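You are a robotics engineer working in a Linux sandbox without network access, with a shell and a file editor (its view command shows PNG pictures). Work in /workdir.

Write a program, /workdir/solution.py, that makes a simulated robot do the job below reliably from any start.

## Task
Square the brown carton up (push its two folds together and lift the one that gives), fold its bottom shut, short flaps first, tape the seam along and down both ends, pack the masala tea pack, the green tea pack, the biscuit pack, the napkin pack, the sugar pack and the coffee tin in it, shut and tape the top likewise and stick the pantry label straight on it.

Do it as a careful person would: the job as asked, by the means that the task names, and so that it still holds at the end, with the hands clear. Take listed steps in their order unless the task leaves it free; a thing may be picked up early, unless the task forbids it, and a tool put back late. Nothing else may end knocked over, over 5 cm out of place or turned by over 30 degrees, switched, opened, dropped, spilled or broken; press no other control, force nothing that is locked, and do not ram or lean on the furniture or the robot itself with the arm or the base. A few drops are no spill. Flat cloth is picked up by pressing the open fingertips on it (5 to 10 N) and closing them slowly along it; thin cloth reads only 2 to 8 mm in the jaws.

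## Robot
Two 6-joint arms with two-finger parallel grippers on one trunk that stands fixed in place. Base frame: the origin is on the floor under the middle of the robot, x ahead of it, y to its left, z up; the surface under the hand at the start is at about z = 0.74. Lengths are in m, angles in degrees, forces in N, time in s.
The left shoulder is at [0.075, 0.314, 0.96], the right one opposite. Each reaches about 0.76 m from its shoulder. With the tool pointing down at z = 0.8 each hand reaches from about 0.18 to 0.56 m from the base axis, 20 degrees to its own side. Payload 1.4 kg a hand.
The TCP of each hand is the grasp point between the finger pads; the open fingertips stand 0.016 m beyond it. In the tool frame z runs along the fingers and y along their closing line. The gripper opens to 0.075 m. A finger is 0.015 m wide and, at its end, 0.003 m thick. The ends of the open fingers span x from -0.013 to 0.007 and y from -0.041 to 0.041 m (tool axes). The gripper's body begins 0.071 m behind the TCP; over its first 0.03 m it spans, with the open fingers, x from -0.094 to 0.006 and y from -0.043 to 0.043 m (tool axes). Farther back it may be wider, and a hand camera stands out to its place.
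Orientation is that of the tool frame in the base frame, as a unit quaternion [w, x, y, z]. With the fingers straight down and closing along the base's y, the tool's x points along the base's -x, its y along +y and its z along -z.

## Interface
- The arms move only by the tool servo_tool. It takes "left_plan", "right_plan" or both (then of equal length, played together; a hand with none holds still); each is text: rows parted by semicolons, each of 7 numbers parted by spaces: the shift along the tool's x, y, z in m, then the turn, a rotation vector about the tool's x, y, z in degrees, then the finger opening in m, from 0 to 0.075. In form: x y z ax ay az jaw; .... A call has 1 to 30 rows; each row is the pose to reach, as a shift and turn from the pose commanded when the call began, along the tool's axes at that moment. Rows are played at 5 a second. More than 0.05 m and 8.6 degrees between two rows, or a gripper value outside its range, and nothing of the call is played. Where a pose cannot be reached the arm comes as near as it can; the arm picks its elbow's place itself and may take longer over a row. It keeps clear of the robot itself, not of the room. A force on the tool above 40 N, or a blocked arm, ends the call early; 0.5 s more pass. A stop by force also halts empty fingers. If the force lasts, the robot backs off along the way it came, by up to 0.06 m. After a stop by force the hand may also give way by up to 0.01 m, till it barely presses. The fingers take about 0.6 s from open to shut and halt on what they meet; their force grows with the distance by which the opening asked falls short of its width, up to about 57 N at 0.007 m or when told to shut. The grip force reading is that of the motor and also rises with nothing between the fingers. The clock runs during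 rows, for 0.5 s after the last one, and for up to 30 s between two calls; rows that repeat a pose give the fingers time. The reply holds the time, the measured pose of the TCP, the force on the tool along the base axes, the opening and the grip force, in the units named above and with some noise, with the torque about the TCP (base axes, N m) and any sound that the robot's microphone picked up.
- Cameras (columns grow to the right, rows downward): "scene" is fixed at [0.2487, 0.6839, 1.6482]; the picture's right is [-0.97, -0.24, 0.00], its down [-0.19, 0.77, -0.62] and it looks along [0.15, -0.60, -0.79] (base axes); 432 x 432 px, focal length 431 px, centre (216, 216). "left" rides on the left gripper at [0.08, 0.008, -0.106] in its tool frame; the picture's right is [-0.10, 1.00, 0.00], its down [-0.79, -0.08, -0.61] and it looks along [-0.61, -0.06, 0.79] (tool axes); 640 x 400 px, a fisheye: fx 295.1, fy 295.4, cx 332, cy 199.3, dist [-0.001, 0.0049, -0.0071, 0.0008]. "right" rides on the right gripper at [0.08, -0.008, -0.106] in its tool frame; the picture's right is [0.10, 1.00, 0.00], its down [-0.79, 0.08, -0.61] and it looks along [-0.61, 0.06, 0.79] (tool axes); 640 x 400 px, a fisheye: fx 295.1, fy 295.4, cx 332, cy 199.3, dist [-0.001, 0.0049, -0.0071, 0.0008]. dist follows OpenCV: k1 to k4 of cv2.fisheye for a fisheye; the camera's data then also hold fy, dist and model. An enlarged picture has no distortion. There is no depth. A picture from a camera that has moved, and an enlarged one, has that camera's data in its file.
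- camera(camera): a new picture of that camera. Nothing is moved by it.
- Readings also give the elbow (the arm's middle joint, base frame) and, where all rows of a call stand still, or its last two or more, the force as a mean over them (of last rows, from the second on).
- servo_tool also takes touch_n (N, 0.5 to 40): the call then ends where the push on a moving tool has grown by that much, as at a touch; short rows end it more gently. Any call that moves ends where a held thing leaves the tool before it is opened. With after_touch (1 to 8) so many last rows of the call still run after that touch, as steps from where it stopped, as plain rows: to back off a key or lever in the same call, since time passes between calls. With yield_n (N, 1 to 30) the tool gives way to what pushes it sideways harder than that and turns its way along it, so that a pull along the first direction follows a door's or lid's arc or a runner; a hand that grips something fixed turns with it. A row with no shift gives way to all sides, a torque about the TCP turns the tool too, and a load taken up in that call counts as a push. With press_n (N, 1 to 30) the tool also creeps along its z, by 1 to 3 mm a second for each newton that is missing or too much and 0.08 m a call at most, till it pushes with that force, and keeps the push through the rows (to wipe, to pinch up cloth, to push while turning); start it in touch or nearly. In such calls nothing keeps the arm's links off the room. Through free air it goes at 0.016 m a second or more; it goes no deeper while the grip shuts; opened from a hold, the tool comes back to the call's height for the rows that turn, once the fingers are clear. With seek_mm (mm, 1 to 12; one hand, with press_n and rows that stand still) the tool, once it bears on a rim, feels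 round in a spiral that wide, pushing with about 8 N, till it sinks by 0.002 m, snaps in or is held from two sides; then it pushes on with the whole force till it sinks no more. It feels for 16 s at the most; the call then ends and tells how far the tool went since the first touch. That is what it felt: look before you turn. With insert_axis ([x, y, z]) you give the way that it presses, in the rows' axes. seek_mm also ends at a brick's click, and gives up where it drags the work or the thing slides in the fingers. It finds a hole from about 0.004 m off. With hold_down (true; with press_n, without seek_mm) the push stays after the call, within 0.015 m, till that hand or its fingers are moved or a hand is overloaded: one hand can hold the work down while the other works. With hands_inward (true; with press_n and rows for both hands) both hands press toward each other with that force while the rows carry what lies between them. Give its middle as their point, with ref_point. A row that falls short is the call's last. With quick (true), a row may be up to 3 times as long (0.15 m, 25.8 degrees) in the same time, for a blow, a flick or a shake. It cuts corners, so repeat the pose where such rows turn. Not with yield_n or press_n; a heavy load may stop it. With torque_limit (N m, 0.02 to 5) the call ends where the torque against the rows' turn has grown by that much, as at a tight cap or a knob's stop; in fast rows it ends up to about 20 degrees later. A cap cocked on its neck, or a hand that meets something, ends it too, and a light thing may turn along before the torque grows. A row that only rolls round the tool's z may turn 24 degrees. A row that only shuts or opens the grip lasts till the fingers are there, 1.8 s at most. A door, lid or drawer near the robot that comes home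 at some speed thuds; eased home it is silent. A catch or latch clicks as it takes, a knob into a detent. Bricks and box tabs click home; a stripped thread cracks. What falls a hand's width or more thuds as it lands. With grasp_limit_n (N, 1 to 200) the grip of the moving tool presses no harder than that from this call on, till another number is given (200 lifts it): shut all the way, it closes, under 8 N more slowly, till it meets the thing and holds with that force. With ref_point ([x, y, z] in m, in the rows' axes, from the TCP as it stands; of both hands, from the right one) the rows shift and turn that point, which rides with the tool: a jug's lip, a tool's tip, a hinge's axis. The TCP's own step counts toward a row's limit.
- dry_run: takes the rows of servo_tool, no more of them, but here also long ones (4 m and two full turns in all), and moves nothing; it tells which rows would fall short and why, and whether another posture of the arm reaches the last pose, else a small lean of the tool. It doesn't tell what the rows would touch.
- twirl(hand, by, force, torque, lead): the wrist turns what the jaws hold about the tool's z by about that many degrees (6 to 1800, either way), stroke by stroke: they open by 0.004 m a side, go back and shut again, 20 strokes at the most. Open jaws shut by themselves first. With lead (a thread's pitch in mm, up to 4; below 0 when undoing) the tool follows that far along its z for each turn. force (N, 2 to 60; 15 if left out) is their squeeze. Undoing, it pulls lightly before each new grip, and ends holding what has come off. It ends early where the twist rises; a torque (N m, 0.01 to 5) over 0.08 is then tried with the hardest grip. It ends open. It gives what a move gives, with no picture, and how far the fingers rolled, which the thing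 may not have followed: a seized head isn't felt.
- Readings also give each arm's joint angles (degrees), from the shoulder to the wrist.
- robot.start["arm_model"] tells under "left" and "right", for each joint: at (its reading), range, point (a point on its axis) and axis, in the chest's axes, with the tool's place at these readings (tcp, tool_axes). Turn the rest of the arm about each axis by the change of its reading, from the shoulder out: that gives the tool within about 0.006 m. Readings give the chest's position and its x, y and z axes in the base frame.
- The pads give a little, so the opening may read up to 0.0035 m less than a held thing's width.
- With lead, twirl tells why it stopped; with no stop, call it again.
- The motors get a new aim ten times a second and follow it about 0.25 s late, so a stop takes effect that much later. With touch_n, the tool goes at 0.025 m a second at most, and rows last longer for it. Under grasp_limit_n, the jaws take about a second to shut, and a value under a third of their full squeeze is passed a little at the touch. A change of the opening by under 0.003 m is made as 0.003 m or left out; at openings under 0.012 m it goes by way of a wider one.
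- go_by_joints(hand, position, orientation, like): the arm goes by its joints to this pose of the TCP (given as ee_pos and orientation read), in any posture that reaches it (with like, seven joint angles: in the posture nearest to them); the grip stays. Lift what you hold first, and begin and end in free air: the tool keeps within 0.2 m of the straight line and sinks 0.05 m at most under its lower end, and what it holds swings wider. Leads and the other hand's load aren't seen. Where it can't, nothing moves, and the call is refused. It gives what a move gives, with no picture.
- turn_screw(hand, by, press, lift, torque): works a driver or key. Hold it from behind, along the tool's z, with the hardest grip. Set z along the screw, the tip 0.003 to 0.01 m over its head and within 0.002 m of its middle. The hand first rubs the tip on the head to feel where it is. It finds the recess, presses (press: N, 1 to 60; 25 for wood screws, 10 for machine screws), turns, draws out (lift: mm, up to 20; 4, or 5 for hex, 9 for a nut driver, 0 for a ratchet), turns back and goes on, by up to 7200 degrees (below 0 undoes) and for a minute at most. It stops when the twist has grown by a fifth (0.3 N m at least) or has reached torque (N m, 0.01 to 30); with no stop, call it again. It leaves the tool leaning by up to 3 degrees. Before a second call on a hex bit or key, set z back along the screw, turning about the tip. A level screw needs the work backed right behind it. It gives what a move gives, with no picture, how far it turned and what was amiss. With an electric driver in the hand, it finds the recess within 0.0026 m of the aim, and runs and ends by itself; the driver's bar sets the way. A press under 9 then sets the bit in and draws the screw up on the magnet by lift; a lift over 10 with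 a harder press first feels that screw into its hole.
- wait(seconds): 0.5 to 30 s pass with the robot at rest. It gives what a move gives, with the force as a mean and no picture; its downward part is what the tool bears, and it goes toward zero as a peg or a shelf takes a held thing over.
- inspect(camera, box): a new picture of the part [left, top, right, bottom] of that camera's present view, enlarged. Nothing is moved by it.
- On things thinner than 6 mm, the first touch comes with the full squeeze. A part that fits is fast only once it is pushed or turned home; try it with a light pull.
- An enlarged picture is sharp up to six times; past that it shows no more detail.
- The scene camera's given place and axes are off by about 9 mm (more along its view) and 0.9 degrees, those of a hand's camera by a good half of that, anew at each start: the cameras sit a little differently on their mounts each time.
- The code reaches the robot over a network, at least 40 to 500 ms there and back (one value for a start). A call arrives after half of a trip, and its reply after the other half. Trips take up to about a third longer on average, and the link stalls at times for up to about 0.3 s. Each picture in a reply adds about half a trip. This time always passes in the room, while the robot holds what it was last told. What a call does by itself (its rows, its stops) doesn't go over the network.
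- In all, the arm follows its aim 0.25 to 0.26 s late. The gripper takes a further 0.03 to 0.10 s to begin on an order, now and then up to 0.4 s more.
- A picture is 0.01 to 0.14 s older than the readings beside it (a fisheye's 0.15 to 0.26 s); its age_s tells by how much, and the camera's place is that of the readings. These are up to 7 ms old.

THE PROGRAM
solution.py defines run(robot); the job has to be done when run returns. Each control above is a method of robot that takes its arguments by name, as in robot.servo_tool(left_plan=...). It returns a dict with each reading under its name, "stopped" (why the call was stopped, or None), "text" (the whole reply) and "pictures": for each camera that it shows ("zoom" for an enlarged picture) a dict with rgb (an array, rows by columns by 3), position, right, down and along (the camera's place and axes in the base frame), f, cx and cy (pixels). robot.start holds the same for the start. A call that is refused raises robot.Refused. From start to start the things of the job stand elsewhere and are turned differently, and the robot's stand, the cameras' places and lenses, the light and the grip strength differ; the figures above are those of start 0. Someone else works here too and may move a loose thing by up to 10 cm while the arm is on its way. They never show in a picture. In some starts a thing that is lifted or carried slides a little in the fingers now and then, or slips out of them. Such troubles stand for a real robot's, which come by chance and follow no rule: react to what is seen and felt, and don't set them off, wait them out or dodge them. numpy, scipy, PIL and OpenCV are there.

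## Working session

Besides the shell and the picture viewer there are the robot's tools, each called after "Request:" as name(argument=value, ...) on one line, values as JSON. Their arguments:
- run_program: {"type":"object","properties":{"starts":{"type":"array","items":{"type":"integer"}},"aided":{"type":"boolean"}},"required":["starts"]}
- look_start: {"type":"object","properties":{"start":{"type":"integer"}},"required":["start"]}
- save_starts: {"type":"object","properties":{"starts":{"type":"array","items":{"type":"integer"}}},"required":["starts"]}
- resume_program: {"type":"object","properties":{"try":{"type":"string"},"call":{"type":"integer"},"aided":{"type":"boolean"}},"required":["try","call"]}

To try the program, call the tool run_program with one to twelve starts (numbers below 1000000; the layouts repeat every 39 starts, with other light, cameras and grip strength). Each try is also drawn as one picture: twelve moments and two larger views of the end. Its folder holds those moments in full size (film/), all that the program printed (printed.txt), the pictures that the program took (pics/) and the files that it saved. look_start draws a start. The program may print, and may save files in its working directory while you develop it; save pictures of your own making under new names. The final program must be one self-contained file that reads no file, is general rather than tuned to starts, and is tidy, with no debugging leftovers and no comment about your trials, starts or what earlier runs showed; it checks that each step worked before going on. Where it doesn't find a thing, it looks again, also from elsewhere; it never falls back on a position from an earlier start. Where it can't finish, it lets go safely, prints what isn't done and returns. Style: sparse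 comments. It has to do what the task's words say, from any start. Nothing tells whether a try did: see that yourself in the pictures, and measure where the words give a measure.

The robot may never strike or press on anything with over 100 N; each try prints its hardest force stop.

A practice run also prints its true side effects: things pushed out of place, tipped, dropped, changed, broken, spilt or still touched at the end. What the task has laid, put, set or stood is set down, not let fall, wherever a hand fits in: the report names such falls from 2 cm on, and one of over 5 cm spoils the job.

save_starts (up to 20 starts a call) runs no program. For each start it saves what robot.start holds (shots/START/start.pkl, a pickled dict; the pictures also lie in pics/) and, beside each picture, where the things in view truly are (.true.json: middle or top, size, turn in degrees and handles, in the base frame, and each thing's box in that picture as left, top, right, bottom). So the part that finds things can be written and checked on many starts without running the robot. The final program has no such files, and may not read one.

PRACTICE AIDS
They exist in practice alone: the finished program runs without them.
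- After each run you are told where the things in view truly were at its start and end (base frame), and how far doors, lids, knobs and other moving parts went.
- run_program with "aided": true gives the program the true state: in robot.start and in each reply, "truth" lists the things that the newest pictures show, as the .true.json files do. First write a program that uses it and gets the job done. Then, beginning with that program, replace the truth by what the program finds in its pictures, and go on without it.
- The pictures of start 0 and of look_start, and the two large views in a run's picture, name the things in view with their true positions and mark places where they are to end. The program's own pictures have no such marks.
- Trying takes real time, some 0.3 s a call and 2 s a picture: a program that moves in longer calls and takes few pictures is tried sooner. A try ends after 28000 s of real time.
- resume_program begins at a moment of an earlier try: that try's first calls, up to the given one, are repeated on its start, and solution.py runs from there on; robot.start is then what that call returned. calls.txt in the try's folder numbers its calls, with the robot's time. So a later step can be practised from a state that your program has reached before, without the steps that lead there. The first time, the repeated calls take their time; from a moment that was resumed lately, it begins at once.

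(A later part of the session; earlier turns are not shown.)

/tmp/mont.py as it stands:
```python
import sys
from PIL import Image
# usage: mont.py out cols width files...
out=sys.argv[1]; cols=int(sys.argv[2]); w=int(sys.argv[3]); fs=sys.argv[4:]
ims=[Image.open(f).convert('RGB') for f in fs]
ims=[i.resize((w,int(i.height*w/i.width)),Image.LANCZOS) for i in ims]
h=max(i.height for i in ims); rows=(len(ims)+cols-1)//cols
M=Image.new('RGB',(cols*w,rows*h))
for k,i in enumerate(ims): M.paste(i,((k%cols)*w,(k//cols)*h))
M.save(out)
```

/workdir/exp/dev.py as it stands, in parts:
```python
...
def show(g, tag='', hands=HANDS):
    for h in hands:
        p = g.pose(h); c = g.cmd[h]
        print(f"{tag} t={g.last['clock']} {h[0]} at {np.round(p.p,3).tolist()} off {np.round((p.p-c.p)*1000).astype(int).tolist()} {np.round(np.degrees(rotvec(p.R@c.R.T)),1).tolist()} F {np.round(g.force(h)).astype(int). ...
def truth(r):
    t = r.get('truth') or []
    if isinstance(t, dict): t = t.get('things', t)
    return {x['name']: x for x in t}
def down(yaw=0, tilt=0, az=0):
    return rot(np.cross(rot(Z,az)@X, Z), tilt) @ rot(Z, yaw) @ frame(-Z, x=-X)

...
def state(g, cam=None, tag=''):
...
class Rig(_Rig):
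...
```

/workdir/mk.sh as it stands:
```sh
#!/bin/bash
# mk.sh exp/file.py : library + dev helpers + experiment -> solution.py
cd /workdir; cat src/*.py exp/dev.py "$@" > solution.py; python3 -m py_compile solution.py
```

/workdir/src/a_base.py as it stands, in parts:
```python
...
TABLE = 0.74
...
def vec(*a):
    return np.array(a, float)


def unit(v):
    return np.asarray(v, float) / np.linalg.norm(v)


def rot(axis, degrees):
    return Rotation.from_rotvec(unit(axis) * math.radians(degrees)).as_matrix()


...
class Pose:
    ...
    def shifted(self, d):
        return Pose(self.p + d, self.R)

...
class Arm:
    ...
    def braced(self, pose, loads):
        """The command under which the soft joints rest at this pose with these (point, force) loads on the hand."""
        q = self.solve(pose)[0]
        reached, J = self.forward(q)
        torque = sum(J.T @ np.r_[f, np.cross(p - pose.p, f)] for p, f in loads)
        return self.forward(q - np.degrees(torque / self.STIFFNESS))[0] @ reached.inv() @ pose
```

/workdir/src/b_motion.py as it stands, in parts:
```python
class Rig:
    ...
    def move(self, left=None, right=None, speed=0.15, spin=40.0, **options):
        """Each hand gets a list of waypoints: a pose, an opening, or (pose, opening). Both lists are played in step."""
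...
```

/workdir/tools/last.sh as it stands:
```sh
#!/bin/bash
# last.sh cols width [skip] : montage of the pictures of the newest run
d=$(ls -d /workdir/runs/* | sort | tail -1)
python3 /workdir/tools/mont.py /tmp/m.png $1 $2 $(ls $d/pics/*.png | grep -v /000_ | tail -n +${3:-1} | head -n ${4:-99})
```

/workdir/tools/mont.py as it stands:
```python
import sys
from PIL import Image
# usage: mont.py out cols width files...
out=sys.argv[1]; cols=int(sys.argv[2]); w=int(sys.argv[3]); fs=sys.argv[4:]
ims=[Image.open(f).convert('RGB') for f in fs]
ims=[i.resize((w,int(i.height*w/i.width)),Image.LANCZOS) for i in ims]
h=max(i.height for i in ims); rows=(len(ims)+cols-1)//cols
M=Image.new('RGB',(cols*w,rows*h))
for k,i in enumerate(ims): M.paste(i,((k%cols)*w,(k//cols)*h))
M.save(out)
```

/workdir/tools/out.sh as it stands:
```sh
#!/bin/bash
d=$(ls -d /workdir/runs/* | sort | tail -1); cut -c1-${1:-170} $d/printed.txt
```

Request:
run_program(starts=[3], aided=true)

```text
start 3: the program ran to its end; ended at 48 s after 24 calls; force stops 3, the hardest at 40 N; side effects: none; picture: runs/014_start3/film.png
truly, at the start (base frame, m): brown carton middle [0.328, -0.017, 0.742], turned -93.0 degrees; masala tea pack middle [0.52, 0.28, 0.76], turned -1.0 degrees; brown carton inside top [0.284, -0.015, 0.828], turned -93.0 degrees; green tea pack middle [0.282, 0.382, 0.76], turned -158.0 degrees; biscuit pack middle [0.581, -0.032, 0.755], turned -87.0 degrees; napkin pack middle [0.407, 0.249, 0.753], turned 154.0 degrees; sugar pack middle [0.286, 0.231, 0.757], turned 143.0 degrees; coffee tin middle [0.544, 0.103, 0.76], turned 125.0 degrees; pantry label middle [0.687, -0.228, 0.815], turned -55.0 degrees; brown carton front bottom flap middle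 [0.235, -0.013, 0.742], turned to 0.0 degrees (shut 90.0, open 0.0); brown carton left bottom flap middle [0.24, 0.027, 0.749], turned to 0.0 degrees (shut 90.0, open 0.0); brown carton left wall middle [0.33, 0.023, 0.749], turned to 2.0 degrees (shut 90.0, open 0.0); brown carton back bottom flap middle [0.227, -0.183, 0.752], turned to 0.0 degrees (shut 90.0, open 0.0); brown carton back wall middle [0.321, -0.187, 0.752], turned to 178.0 degrees (shut 90.0, open 0.0); brown carton left top flap middle [0.42, 0.019, 0.749], turned to 0.0 degrees (shut 90.0, open 0.0); brown carton front top flap middle [0.422, -0.021, 0.742], turned to 0.0 degrees (shut 90.0, open 0.0)
truly, at the end (base frame, m): brown carton middle [0.323, 0.07, 0.742], turned -93.0 degrees; masala tea pack middle [0.52, 0.28, 0.76], turned -1.0 degrees; brown carton inside top [0.278, 0.071, 0.828], turned -93.0 degrees; green tea pack middle [0.282, 0.382, 0.76], turned -158.0 degrees; biscuit pack middle [0.581, -0.032, 0.755], turned -87.0 degrees; napkin pack middle [0.407, 0.249, 0.753], turned 154.0 degrees; sugar pack middle [0.286, 0.232, 0.757], turned 143.0 degrees; coffee tin middle [0.544, 0.103, 0.76], turned 125.0 degrees; pantry label middle [0.687, -0.228, 0.815], turned -55.0 degrees; brown carton left wall middle [0.325, 0.115, 0.775], turned to 20.1 degrees (shut 90.0, open 0.0); brown carton left top flap middle [0.415, 0.111, 0.775], turned to 0.1 degrees (shut 90.0, open 0.0); brown carton left bottom flap middle [0.235, 0.119, 0.775], turned to 0.0 degrees (shut 90.0, open 0.0); brown carton front top flap middle [0.416, 0.065, 0.742], turned to 0.7 degrees (shut 90.0, open 0.0); brown carton front bottom flap middle [0.229, 0.074, 0.743], turned to 1.1 degrees (shut 90.0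, open 0.0); brown carton right wall middle [0.314, -0.136, 0.771], turned to 20.1 degrees (shut 90.0, open 0.0); brown carton back wall middle [0.316, -0.09, 0.804], turned to 159.9 degrees (shut 90.0, open 0.0)
truly, parts that move: brown carton front bottom flap turns from 90 (shut) to 0 (open) degrees: 0 at the start, 0 to 1.1 on the way, 1.1 at the end; brown carton left bottom flap turns from 90 (shut) to 0 (open) degrees: 0 at the start, -0.1 to 0 on the way, 0 at the end; brown carton left wall turns from 90 (shut) to 0 (open) degrees: 2 at the start, 2 to 84.8 on the way, 20.1 at the end; brown carton back bottom flap turns from 90 (shut) to 0 (open) degrees: 0 at the start, -0.1 to 0 on the way, -0 at the end; brown carton back wall turns from 90 (shut) to 0 (open) degrees: 178 at the start, 95.2 to 178 on the way, 159.9 at the end; brown carton left top flap turns from 90 (shut) to 0 (open) degrees: 0 at the start, 0 to 0.1 on the way, 0.1 at the end; brown carton front top flap turns from 90 (shut) to 0 (open) degrees: 0 at the start, 0 to 0.7 on the way, 0.7 at the end; brown carton right wall turns from 90 (shut) to 0 (open) degrees: 2 at the start, 2 to 84.7 on the way, 20.1 at the end
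2, -12] [-7.5, -5.6, -0.1] F [0, -13, 1] w 0.0497 q [-22, 25, 114, 53, 47, -26] 
 C [0.318, -0.04, 0.77] yaw -88.0 tilt 13 bbf=0 btf=0 bw=178 lbf=0 ltf=0 lw=2 rbf=-0
80 t=20.4 l at [0.337, 0.09, 0.753] off [0, 0, 0] [0.0, 0.0, 0.0] F [0, 3, 1] w 0.0 q [17, 40, 123, 4, 49, 24] stopped in row 5 (right hand): the force on the tool passed its limit at 40 N (the readings are from after the stop); the commanded pose is now the measured one
80 t=20.4 r at [0.345, -0.272, 0.869] off [0, 0, 0] [0.0, 0.0, 0.0] F [-1, -1, 0] w 0.0492 q [-15, 20, 117, 47, 48, -17] stopped in row 5 (right hand): the force on the tool passed its limit at 40 N (the readings are from after the stop); the commanded pose is now the measured one
 C [0.327, -0.044, 0.743] yaw -86.0 tilt 1 bbf=-0 btf=0 bw=138 lbf=-0 ltf=-0 lw=42 rbf=-0
95 t=22.9 l at [0.338, 0.089, 0.752] off [0, 0, 0] [0.0, 0.0, 0.0] F [0, 0, 0] w 0.0 q [16, 42, 123, 1, 46, 24] stopped in row 7 (left hand): the force on the tool passed its limit at 40 N (the readings are from after the stop); the commanded pose is now the measured one
95 t=22.9 r at [0.33, -0.181, 0.909] off [0, 0, 0] [0.0, 0.0, 0.0] F [-2, 0, 0] w 0.0499 q [1, 11, 119, 44, 48, 6] stopped in row 7 (left hand): the force on the tool passed its limit at 40 N (the readings are from after the stop); the commanded pose is now the measured one
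 C [0.321, -0.046, 0.744] yaw -90.0 tilt 1 bbf=-0 btf=0 bw=95 lbf=-0 ltf=-0 lw=85 rbf=-0
 C [0.321, -0.046, 0.744] yaw -90.0 tilt 1 btf=0 bw=95 lbf=-0 ltf=-0 lw=85 rbf=-0 rw=85
110 t=26.9 r at [0.318, -0.133, 0.89] off [-2, -1, 0] [0.3, 0.3, 0.3] F [-2, -2, 0] w 0.0499 q [13, 12, 120, 38, 57, 19] 
 C [0.323, 0.068, 0.742] yaw -93.0 tilt 0 bbf=-0 btf=0 bw=158 ltf=0 lw=22 rbf=-0 rw=22
130 t=28.6 r at [0.323, -0.084, 0.867] off [0, -1, 1] [0.4, 0.0, 0.2] F [-2, -1, 0] w 0.0499 q [25, 18, 115, 35, 68, 30] 
 C [0.323, 0.068, 0.742] yaw -93.0 tilt 0 bbf=-0 btf=0 bw=158 ltf=0 lw=22 rbf=-0 rw=22
150 t=30.2 r at [0.328, -0.043, 0.828] off [1, -2, 1] [0.3, 0.0, 0.1] F [-2, -2, 0] w 0.0499 q [34, 28, 107, 34, 78, 38] 
 C [0.323, 0.069, 0.742] yaw -93.0 tilt 0 bbf=-0 btf=0 bw=160 ltf=0 lw=20 rbf=-0 rw=20
 C [0.323, 0.07, 0.742] yaw -93.0 tilt 0 bbf=-0 btf=0 bw=160 ltf=0 lw=20 rtf=-0 rw=20
 C [0.323, 0.07, 0.742] yaw -93.0 tilt 0 btf=0 bw=160 lbf=0 ltf=0 lw=20 rtf=-0 rw=20
 C [0.323, 0.07, 0.742] yaw -93.0 tilt 0 btf=0 bw=160 fbf=1 ftf=1 lbf=0 ltf=0 lw=20
 C [0.323, 0.07, 0.742] yaw -93.0 tilt 0 btf=0 bw=160 fbf=1 ftf=1 lbf=0 ltf=0 lw=20
```

```bash
cd /workdir; tools/last.sh 5 330; tools/out.sh | head -22
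```

```text
push t=7.1 l at [0.333, 0.113, 0.756] off [-2, 2, 0] [0.0, 0.1, 0.1] F [-1, 0, 0] w 0.0 q [20, 35, 119, 18, 66, 19] 
push t=7.1 r at [0.315, -0.296, 0.771] off [1, -3, 1] [-1.2, -0.4, 0.1] F [0, 0, 0] w 0.0492 q [-19, 36, 121, 36, 53, -21] 
 C [0.328, -0.015, 0.742] yaw -92.0 tilt 0 bbf=0 btf=0 bw=178 lbf=0 ltf=0 lw=2 rbf=-0
lift t=9.5 l at [0.333, 0.112, 0.756] off [-1, 7, 1] [0.8, 0.3, 0.3] F [-1, 3, 2] w 0.0 q [21, 35, 119, 18, 67, 20] 
lift t=9.5 r at [0.313, -0.296, 0.788] off [-1, -6, -6] [-2.2, -0.1, 0.4] F [0, -2, -1] w 0.0492 q [-21, 35, 119, 42, 50, -24] 
 C [0.328, -0.015, 0.746] yaw -93.0 tilt 2 bbf=0 btf=0 bw=178 lbf=0 ltf=0 lw=2 rbf=-0
sq t=10.9 l at [0.333, 0.11, 0.756] off [-1, 17, 1] [3.0, 0.6, 0.7] F [1, 5, 4] w 0.0 q [21, 36, 118, 18, 67, 20] 
sq t=10.9 r at [0.319, -0.296, 0.789] off [4, -17, -10] [-4.6, -1.5, 0.4] F [2, -6, -2] w 0.0494 q [-20, 35, 119, 41, 50, -24] 
 C [0.33, -0.017, 0.747] yaw -92.0 tilt 2 bbf=0 btf=0 bw=178 lbf=0 ltf=0 lw=2 rbf=-0
sq t=12.2 l at [0.333, 0.108, 0.756] off [0, 26, 1] [4.9, 0.7, 1.2] F [1, 10, 8] w 0.0 q [21, 36, 118, 18, 67, 21] 
sq t=12.2 r at [0.325, -0.296, 0.786] off [11, -28, -14] [-7.1, -3.5, 0.8] F [0, -10, 0] w 0.0497 q [-20, 34, 119, 38, 49, -24] 
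 C [0.332, -0.018, 0.746] yaw -91.0 tilt 2 bbf=0 btf=0 bw=178 lbf=0 ltf=0 lw=2 rbf=-0
sq t=13.4 l at [0.332, 0.106, 0.755] off [0, 36, 0] [7.0, 1.3, 1.9] F [3, 14, 11] w 0.0 q [22, 36, 118, 18, 67, 22] 
sq t=13.4 r at [0.335, -0.295, 0.781] off [19, -38, -18] [-10.1, -5.9, 0.8] F [1, -12, 0] w 0.0499 q [-19, 34, 120, 35, 49, -23] 
 C [0.335, -0.018, 0.745] yaw -89.0 tilt 1 bbf=0 btf=0 bw=178 lbf=0 ltf=0 lw=2 rbf=-0
sq t=14.7 l at [0.332, 0.106, 0.754] off [0, 47, 0] [9.0, 1.5, 2.4] F [0, 19, 16] w 0.0 q [22, 36, 118, 18, 67, 23] 
sq t=14.7 r at [0.341, -0.294, 0.776] off [25, -47, -24] [-12.6, -7.6, 0.7] F [0, -13, 0] w 0.0502 q [-19, 35, 120, 32, 49, -23] 
 C [0.337, -0.018, 0.744] yaw -88.0 tilt 1 bbf=0 bw=178 lbf=0 ltf=0 lw=2 rbf=-0
30 t=16.7 l at [0.337, 0.088, 0.757] off [0, 0, 0] [0.0, 0.0, 0.0] F [-1, 0, 1] w 0.0 q [23, 36, 118, 14, 65, 25] stopped in row 5 (left hand): the force on the tool pass
30 t=16.7 r at [0.311, -0.322, 0.801] off [0, 0, 0] [0.0, 0.0, 0.0] F [0, -1, -1] w 0.0492 q [-26, 38, 113, 53, 48, -34] stopped in row 5 (left hand): the force on the to
 C [0.312, -0.046, 0.751] yaw -90.0 tilt 4 bbf=0 btf=0 bw=178 lbf=0 ltf=0 lw=2 rbf=-0
55 t=18.7 l at [0.337, 0.086, 0.753] off [5, 30, 0] [5.8, 1.7, 3.7] F [0, 18, 13] w 0.0 q [19, 39, 121, 7, 54, 25] 
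```

View /tmp/m.png

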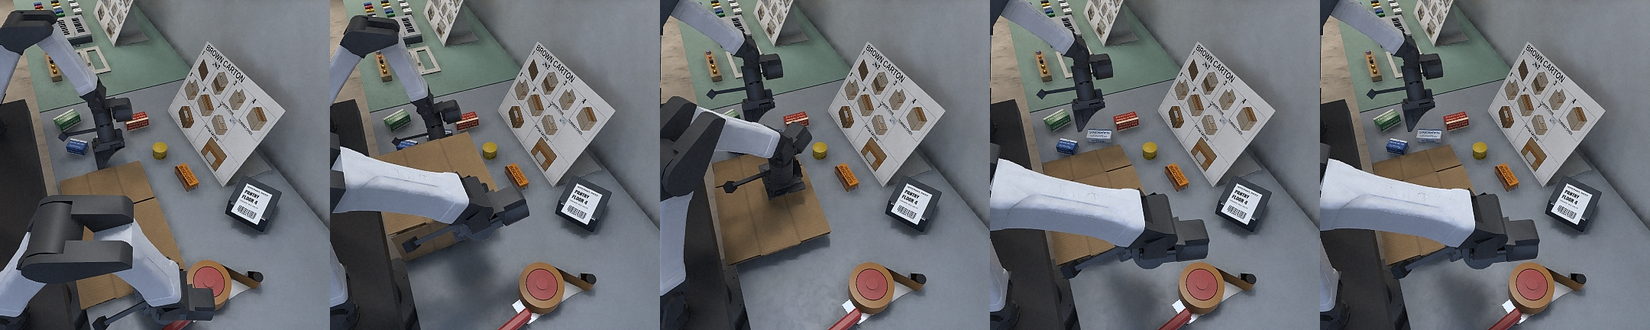

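```bash
cd /workdir; cat > exp/e2.py <<'E'
def run(robot):
    g = Rig(robot)
    T = truth(robot.start)
    def where(T):
        c = T['brown carton']
        return Pose([*c['centre'][:2], TABLE], rot(Z, c['yaw']+90))
    C = where(T)
    def tip(y,z,tilt,F=0,lift=0):
        R = C.R @ rot(X, tilt) @ down()
        P = Pose(C @ vec(0,y,z) - 0.016*R[:,2], R)
        s = 1 if tilt<0 else -1
        return g.arm['left' if tilt<0 else 'right'].braced(P,[(C@vec(0,y,z),s*F*C.R@vec(0,math.cos(lift),-math.sin(lift)))])
    W=0.05
    g.move(left=(tip(0.14,0.10,-25),0), right=(tip(-0.315,0.10,6),0))
    g.move(left=tip(0.14,0.001,-25), right=tip(-0.315,0.001,6), speed=0.08)
    g.move(left=tip(0.125,0.001,-25,6), right=tip(-0.30,0.001,6,6), speed=0.04)
    show(g,'push'); state(g,'scene')
    for k in (8,12,16,20):
        g.move(left=tip(0.125,0.001,-25,k,0.1), right=tip(-0.297,0.045,6,k,0.1), speed=0.04)
        show(g,'sq'); T=state(g)
        if T['brown carton left wall']['now']>8: break
    def arc(a,F):
        ca,sa = math.cos(math.radians(a)), math.sin(math.radians(a))
        return tip(-0.133-0.17*ca,0.17*sa-0.006,6+a/4,F,math.radians(a*0.38))
    for a in (40,60,80):
        g.move(left=tip(0.125,0.001,-25-a/4,3), right=arc(a,3), speed=0.08)
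        show(g,str(a)); state(g)
    g.move(right=[arc(60,0),arc(40,0),arc(20,0),tip(-0.33,0.08,30)], speed=0.1)
    T=state(g,'scene'); C=where(T); a0=T['brown carton left wall']['now']
    def fork(a,dy,F,back=0):
        ca,sa = math.cos(math.radians(a)), math.sin(math.radians(a))
        fold=vec(0,-0.125+dy-0.17*ca,0.17*sa+0.004)
        tau=min(50,90-a/2); R=C.R @ rot(X, tau) @ down()
        depth=min(0.025,W/2/math.tan(math.radians(a/2)))
        P=Pose(C@fold+(depth-0.016-back)*R[:,2],R)
        d=unit(C.R@vec(0,0.125+dy-fold[1],-fold[2]))
        if a>85: d=unit(C.R@vec(0,0.4,-1))
        return g.arm['right'].braced(P,[(C@fold,-F*d)])
    g.move(right=[(fork(a0+4,0,0,0.05),W),fork(a0+4,0,0)],speed=0.08); state(g)
    for a in (30,55,80,95):
        g.move(left=tip(0.125-0.0005*a,0.001,-25-min(a,80)/3,3), right=fork(a,-0.0005*a,4 if a<85 else 10), speed=0.08)
        show(g,str(a)); state(g)
    state(g,'scene')
    g.move(left=tip(0.22,0.1,-45)); state(g)
    for a in (110,130,150):
        g.move(right=fork(a,-0.0475,10), speed=0.08)
        show(g,str(a),['right']); state(g)
    state(g,'scene')
    g.move(right=[fork(a,-0.0475,1) for a in (130,110,90)], speed=0.08); state(g)
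    g.move(right=g.cmd['right'].shifted(vec(0,-0.06,0.05)), speed=0.08)
    state(g,'scene')
    robot.wait(seconds=10)
    state(g,'scene')
E
./mk.sh exp/e2.py; sed -i "s/g.ended or ''/(g.ended or '')[:60]/" exp/dev.py
```

```text
(no output)
```

Request:
run_program(starts=[3], aided=true)

```text
start 3: the program ran to its end; ended at 57 s after 29 calls; force stops 0; side effects: none; picture: runs/015_start3/film.png
truly, at the start (base frame, m): brown carton middle [0.328, -0.017, 0.742], turned -93.0 degrees; masala tea pack middle [0.52, 0.28, 0.76], turned -1.0 degrees; brown carton inside top [0.284, -0.015, 0.828], turned -93.0 degrees; green tea pack middle [0.282, 0.382, 0.76], turned -158.0 degrees; biscuit pack middle [0.581, -0.032, 0.755], turned -87.0 degrees; napkin pack middle [0.407, 0.249, 0.753], turned 154.0 degrees; sugar pack middle [0.286, 0.231, 0.757], turned 143.0 degrees; coffee tin middle [0.544, 0.103, 0.76], turned 125.0 degrees; pantry label middle [0.687, -0.228, 0.815], turned -55.0 degrees; brown carton front bottom flap middle [0.235, -0.013, 0.742], turned to 0.0 degrees (shut 90.0, open 0.0); brown carton left bottom flap middle [0.24, 0.027, 0.749], turned to 0.0 degrees (shut 90.0, open 0.0); brown carton left wall middle [0.33, 0.023, 0.749], turned to 2.0 degrees (shut 90.0, open 0.0); brown carton back bottom flap middle [0.227, -0.183, 0.752], turned to 0.0 degrees (shut 90.0, open 0.0); brown carton back wall middle [0.321, -0.187, 0.752], turned to 178.0 degrees (shut 90.0, open 0.0); brown carton left top flap middle [0.42, 0.019, 0.749], turned to 0.0 degrees (shut 90.0, open 0.0); brown carton front top flap middle [0.422, -0.021, 0.742], turned to 0.0 degrees (shut 90.0, open 0.0)
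truly, at the end (base frame, m): brown carton middle [0.322, 0.216, 0.742], turned -90.0 degrees; masala tea pack middle [0.52, 0.28, 0.76], turned -1.0 degrees; brown carton inside top [0.277, 0.217, 0.829], turned -90.0 degrees; green tea pack middle [0.282, 0.433, 0.76], turned -177.0 degrees; biscuit pack middle [0.581, -0.032, 0.755], turned -87.0 degrees; napkin pack middle [0.393, 0.391, 0.753], turned 178.0 degrees; sugar pack middle [0.267, 0.388, 0.757], turned -177.0 degrees; coffee tin middle [0.544, 0.103, 0.76], turned 125.0 degrees; pantry label middle [0.687, -0.228, 0.815], turned -55.0 degrees; brown carton left wall middle [0.322, 0.257, 0.749], turned to 2.0 degrees (shut 90.0, open 0.0); brown carton left top flap middle [0.412, 0.256, 0.749], turned to 0.1 degrees (shut 90.0, open 0.0); brown carton front top flap middle [0.415, 0.216, 0.742], turned to -0.0 degrees (shut 90.0, open 0.0); brown carton left bottom flap middle [0.232, 0.257, 0.749], turned to 0.2 degrees (shut 90.0, open 0.0); brown carton front bottom flap middle [0.228, 0.217, 0.742], turned to -0.0 degrees (shut 90.0, open 0.0); brown carton back wall middle [0.321, 0.047, 0.752], turned to 178.0 degrees (shut 90.0, open 0.0); brown carton back top flap middle [0.414, 0.046, 0.751], turned to 0.4 degrees (shut 90.0, open 0.0)
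truly, parts that move: brown carton front bottom flap turns from 90 (shut) to 0 (open) degrees: 0 at the start, 0 to 0 on the way, -0 at the end; brown carton left bottom flap turns from 90 (shut) to 0 (open) degrees: 0 at the start, 0 to 0.2 on the way, 0.2 at the end; brown carton left wall turns from 90 (shut) to 0 (open) degrees: 2 at the start, 2 to 2 on the way, 2 at the end; brown carton back bottom flap turns from 90 (shut) to 0 (open) degrees: 0 at the start, 0 to 0 on the way, 0 at the end; brown carton back wall turns from 90 (shut) to 0 (open) degrees: 178 at the start, 178 to 178 on the way, 178 at the end; brown carton left top flap turns from 90 (shut) to 0 (open) degrees: 0 at the start, 0 to 0.1 on the way, 0.1 at the end; brown carton front top flap turns from 90 (shut) to 0 (open) degrees: 0 at the start, 0 to 0 on the way, -0 at the end; brown carton right wall turns from 90 (shut) to 0 (open) degrees: 2 at the start, 2 to 2 on the way, 2 at the end
w=178 fbf=0 ftf=0 lbf=0 ltf=0 lw=2 rbf=-0
30 t=27.6 l at [0.335, 0.113, 0.762] off [-1, 0, 3] [-1.3, 0.3, 0.3] F [-1, 1, 3] w 0.0 q [15, 37, 122, 12, 52, 15] 
30 t=27.6 r at [0.312, -0.275, 0.818] off [0, -8, -9] [-1.9, -0.4, 0.7] F [0, -2, -2] w 0.0504 q [-20, 33, 118, 48, 43, -26] 
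 C [0.328, 0.009, 0.754] yaw -94.0 tilt 6 bw=178 fbf=0 ftf=0 lbf=0 ltf=0 lw=2 rbf=-0
55 t=29.2 l at [0.337, 0.112, 0.765] off [2, 8, 7] [1.1, 1.0, 1.3] F [0, 6, 8] w 0.0 q [13, 38, 122, 10, 46, 14] 
55 t=29.2 r at [0.323, -0.251, 0.869] off [8, -18, -10] [-3.9, -2.5, -0.7] F [1, -8, 0] w 0.0506 q [-14, 21, 119, 49, 43, -16] 
 C [0.333, 0.013, 0.773] yaw -93.0 tilt 14 bw=178 fbf=0 ftf=0 lbf=0 ltf=0 lw=2 rbf=-0
80 t=30.8 l at [0.338, 0.115, 0.765] off [5, 20, 9] [1.3, 2.3, 3.6] F [-1, 19, 13] w 0.0 q [9, 42, 123, 6, 38, 15] 
80 t=30.8 r at [0.356, -0.231, 0.887] off [38, -51, -17] [-12.6, -9.1, -4.2] F [1, -20, 5] w 0.0516 q [-7, 12, 120, 38, 51, -1] 
 C [0.343, 0.019, 0.78] yaw -88.0 tilt 18 btf=0 bw=178 ftf=0 lbf=0 ltf=0 lw=2 rbf=-0
95 t=32.1 l at [0.339, 0.11, 0.766] off [6, 23, 10] [1.2, 3.0, 4.1] F [-2, 20, 14] w 0.0 q [10, 42, 123, 5, 38, 17] 
95 t=32.1 r at [0.36, -0.23, 0.867] off [42, -76, -21] [-19.4, -10.2, -4.3] F [5, -24, 4] w 0.0523 q [2, 10, 121, 35, 72, 7] 
 C [0.344, 0.018, 0.777] yaw -88.0 tilt 16 btf=0 bw=178 ftf=0 lbf=0 ltf=0 lw=2 rbf=-0
 C [0.342, 0.019, 0.777] yaw -88.0 tilt 16 btf=0 bw=178 lbf=0 ltf=0 lw=2 rbf=-0 rw=2
 C [0.325, 0.094, 0.783] yaw -91.0 tilt 19 bbf=0 btf=0 bw=178 ltf=-0 lw=2 rbf=-0 rw=2
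110 t=36.1 r at [0.317, -0.118, 0.882] off [-2, -4, 0] [-0.4, 0.1, -0.0] F [-5, -2, 0] w 0.0504 q [17, 13, 120, 37, 61, 23] 
 C [0.327, 0.137, 0.781] yaw -93.0 tilt 18 btf=0 bw=178 lbf=0 ltf=-0 lw=2 rbf=-0 rw=2
130 t=37.8 r at [0.32, -0.069, 0.858] off [-2, -5, -1] [-0.2, 0.3, -0.2] F [-2, -2, 0] w 0.0504 q [29, 20, 113, 35, 71, 34] 
 C [0.323, 0.19, 0.774] yaw -92.0 tilt 15 bw=178 ftf=0 lbf=0 ltf=-0 lw=2 rbf=-0 rw=2
150 t=39.5 r at [0.326, -0.02, 0.825] off [0, 1, 5] [1.2, -0.0, 0.1] F [0, -2, 0] w 0.0511 q [37, 31, 104, 35, 78, 41] 
 C [0.322, 0.244, 0.765] yaw -90.0 tilt 11 btf=0 bw=178 ftf=0 ltf=-0 lw=2 rbf=-0 rw=2
 C [0.322, 0.244, 0.765] yaw -90.0 tilt 11 bbf=0 btf=0 bw=178 ftf=0 ltf=-0 lw=2 rbf=-0
 C [0.322, 0.216, 0.742] yaw -90.0 tilt 0 btf=0 bw=178 fbf=-0 ftf=-0 lbf=0 ltf=0 lw=2
 C [0.322, 0.216, 0.742] yaw -90.0 tilt 0 btf=0 bw=178 fbf=-0 ftf=-0 lbf=0 ltf=0 lw=2
 C [0.322, 0.216, 0.742] yaw -90.0 tilt 0 btf=0 bw=178 fbf=-0 ftf=-0 lbf=0 ltf=0 lw=2
```

```bash
cd /workdir; tools/last.sh 6 300; tools/out.sh | head -24
```

```text
push t=7.2 l at [0.338, 0.093, 0.766] off [0, 1, 0] [0.6, -0.2, -0.1] F [-1, 0, 1] w 0.0 q [21, 35, 118, 16, 62, 20] 
push t=7.2 r at [0.311, -0.298, 0.76] off [0, -4, 0] [-0.8, -0.2, -0.1] F [2, 0, -1] w 0.0 q [-7, 27, 128, 26, 78, -3] 
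 C [0.329, 0.001, 0.742] yaw -93.0 tilt 0 bbf=0 bw=178 fbf=0 ftf=0 lbf=0 ltf=0 lw=2
sq t=9.7 l at [0.339, 0.085, 0.77] off [0, 3, -2] [0.6, 0.1, 0.3] F [-1, 0, -3] w 0.0 q [22, 35, 118, 14, 60, 21] 
sq t=9.7 r at [0.31, -0.286, 0.801] off [-1, -2, -3] [-0.3, 0.2, -0.1] F [-2, 0, 1] w 0.0 q [-6, 21, 126, 35, 76, -2] 
 C [0.329, 0.004, 0.742] yaw -93.0 tilt 0 bbf=0 bw=178 fbf=0 ftf=0 lbf=0 ltf=0 lw=2
sq t=11.2 l at [0.338, 0.071, 0.778] off [-2, 3, -4] [0.7, 0.5, 0.1] F [0, 0, 0] w 0.0 q [22, 35, 118, 13, 56, 21] 
sq t=11.2 r at [0.31, -0.27, 0.806] off [0, -2, -1] [-0.3, -0.1, 0.1] F [-1, -1, -1] w 0.0 q [-5, 20, 126, 36, 72, -1] 
 C [0.329, 0.004, 0.742] yaw -93.0 tilt 0 bbf=0 bw=178 fbf=0 ftf=0 lbf=0 ltf=0 lw=2
sq t=12.6 l at [0.338, 0.056, 0.789] off [-2, 3, -3] [0.9, 0.6, 0.2] F [0, 0, -1] w 0.0 q [23, 35, 118, 12, 52, 22] 
sq t=12.6 r at [0.308, -0.254, 0.81] off [0, -1, -1] [-0.3, -0.1, -0.1] F [2, -1, 0] w 0.0 q [-4, 20, 126, 36, 68, 0] 
 C [0.329, 0.004, 0.742] yaw -93.0 tilt 0 bbf=0 bw=178 fbf=0 ftf=0 lbf=0 ltf=0 lw=2
sq t=14.0 l at [0.338, 0.041, 0.8] off [-2, 2, -4] [0.8, 0.3, 0.3] F [3, 0, -2] w 0.0 q [24, 34, 117, 10, 49, 24] 
sq t=14.0 r at [0.307, -0.24, 0.815] off [1, -1, -1] [-0.4, -0.3, 0.2] F [0, 0, 0] w 0.0 q [-3, 20, 126, 36, 64, 1] 
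 C [0.329, 0.004, 0.742] yaw -93.0 tilt 0 bbf=0 bw=178 fbf=0 ftf=0 lbf=0 ltf=0 lw=2
40 t=16.0 l at [0.336, 0.106, 0.762] off [1, -1, 2] [-0.5, -0.4, -0.1] F [0, 0, 2] w 0.0 q [16, 37, 121, 12, 53, 16] 
40 t=16.0 r at [0.312, -0.271, 0.858] off [-1, 3, -2] [0.2, 0.5, 0.1] F [0, 1, -2] w 0.0 q [-5, 14, 121, 47, 71, -2] 
 C [0.329, 0.004, 0.742] yaw -93.0 tilt 0 bbf=0 bw=178 fbf=0 ftf=0 lbf=0 ltf=0 lw=2
60 t=17.7 l at [0.336, 0.109, 0.76] off [1, 0, 2] [0.3, -0.2, 0.2] F [0, -1, 1] w 0.0 q [14, 38, 122, 10, 49, 14] 
60 t=17.7 r at [0.315, -0.234, 0.894] off [-1, -2, -4] [-0.1, 0.3, 0.0] F [-2, 1, -2] w 0.0 q [0, 10, 117, 52, 67, 3] 
 C [0.329, 0.004, 0.742] yaw -93.0 tilt 0 btf=0 bw=178 fbf=0 ftf=0 lbf=0 ltf=0 lw=2
80 t=19.3 l at [0.335, 0.112, 0.759] off [1, 0, 1] [0.4, -0.3, 0.5] F [-2, 0, 1] w 0.0 q [12, 40, 123, 8, 44, 13] 
80 t=19.3 r at [0.317, -0.181, 0.914] off [-3, -1, -3] [-0.5, 0.5, 0.1] F [-1, -1, -2] w 0.0 q [8, 8, 115, 51, 63, 12] 
 C [0.329, 0.004, 0.742] yaw -93.0 tilt 0 bbf=0 bw=178 fbf=0 ftf=0 lbf=0 ltf=0 lw=2
```

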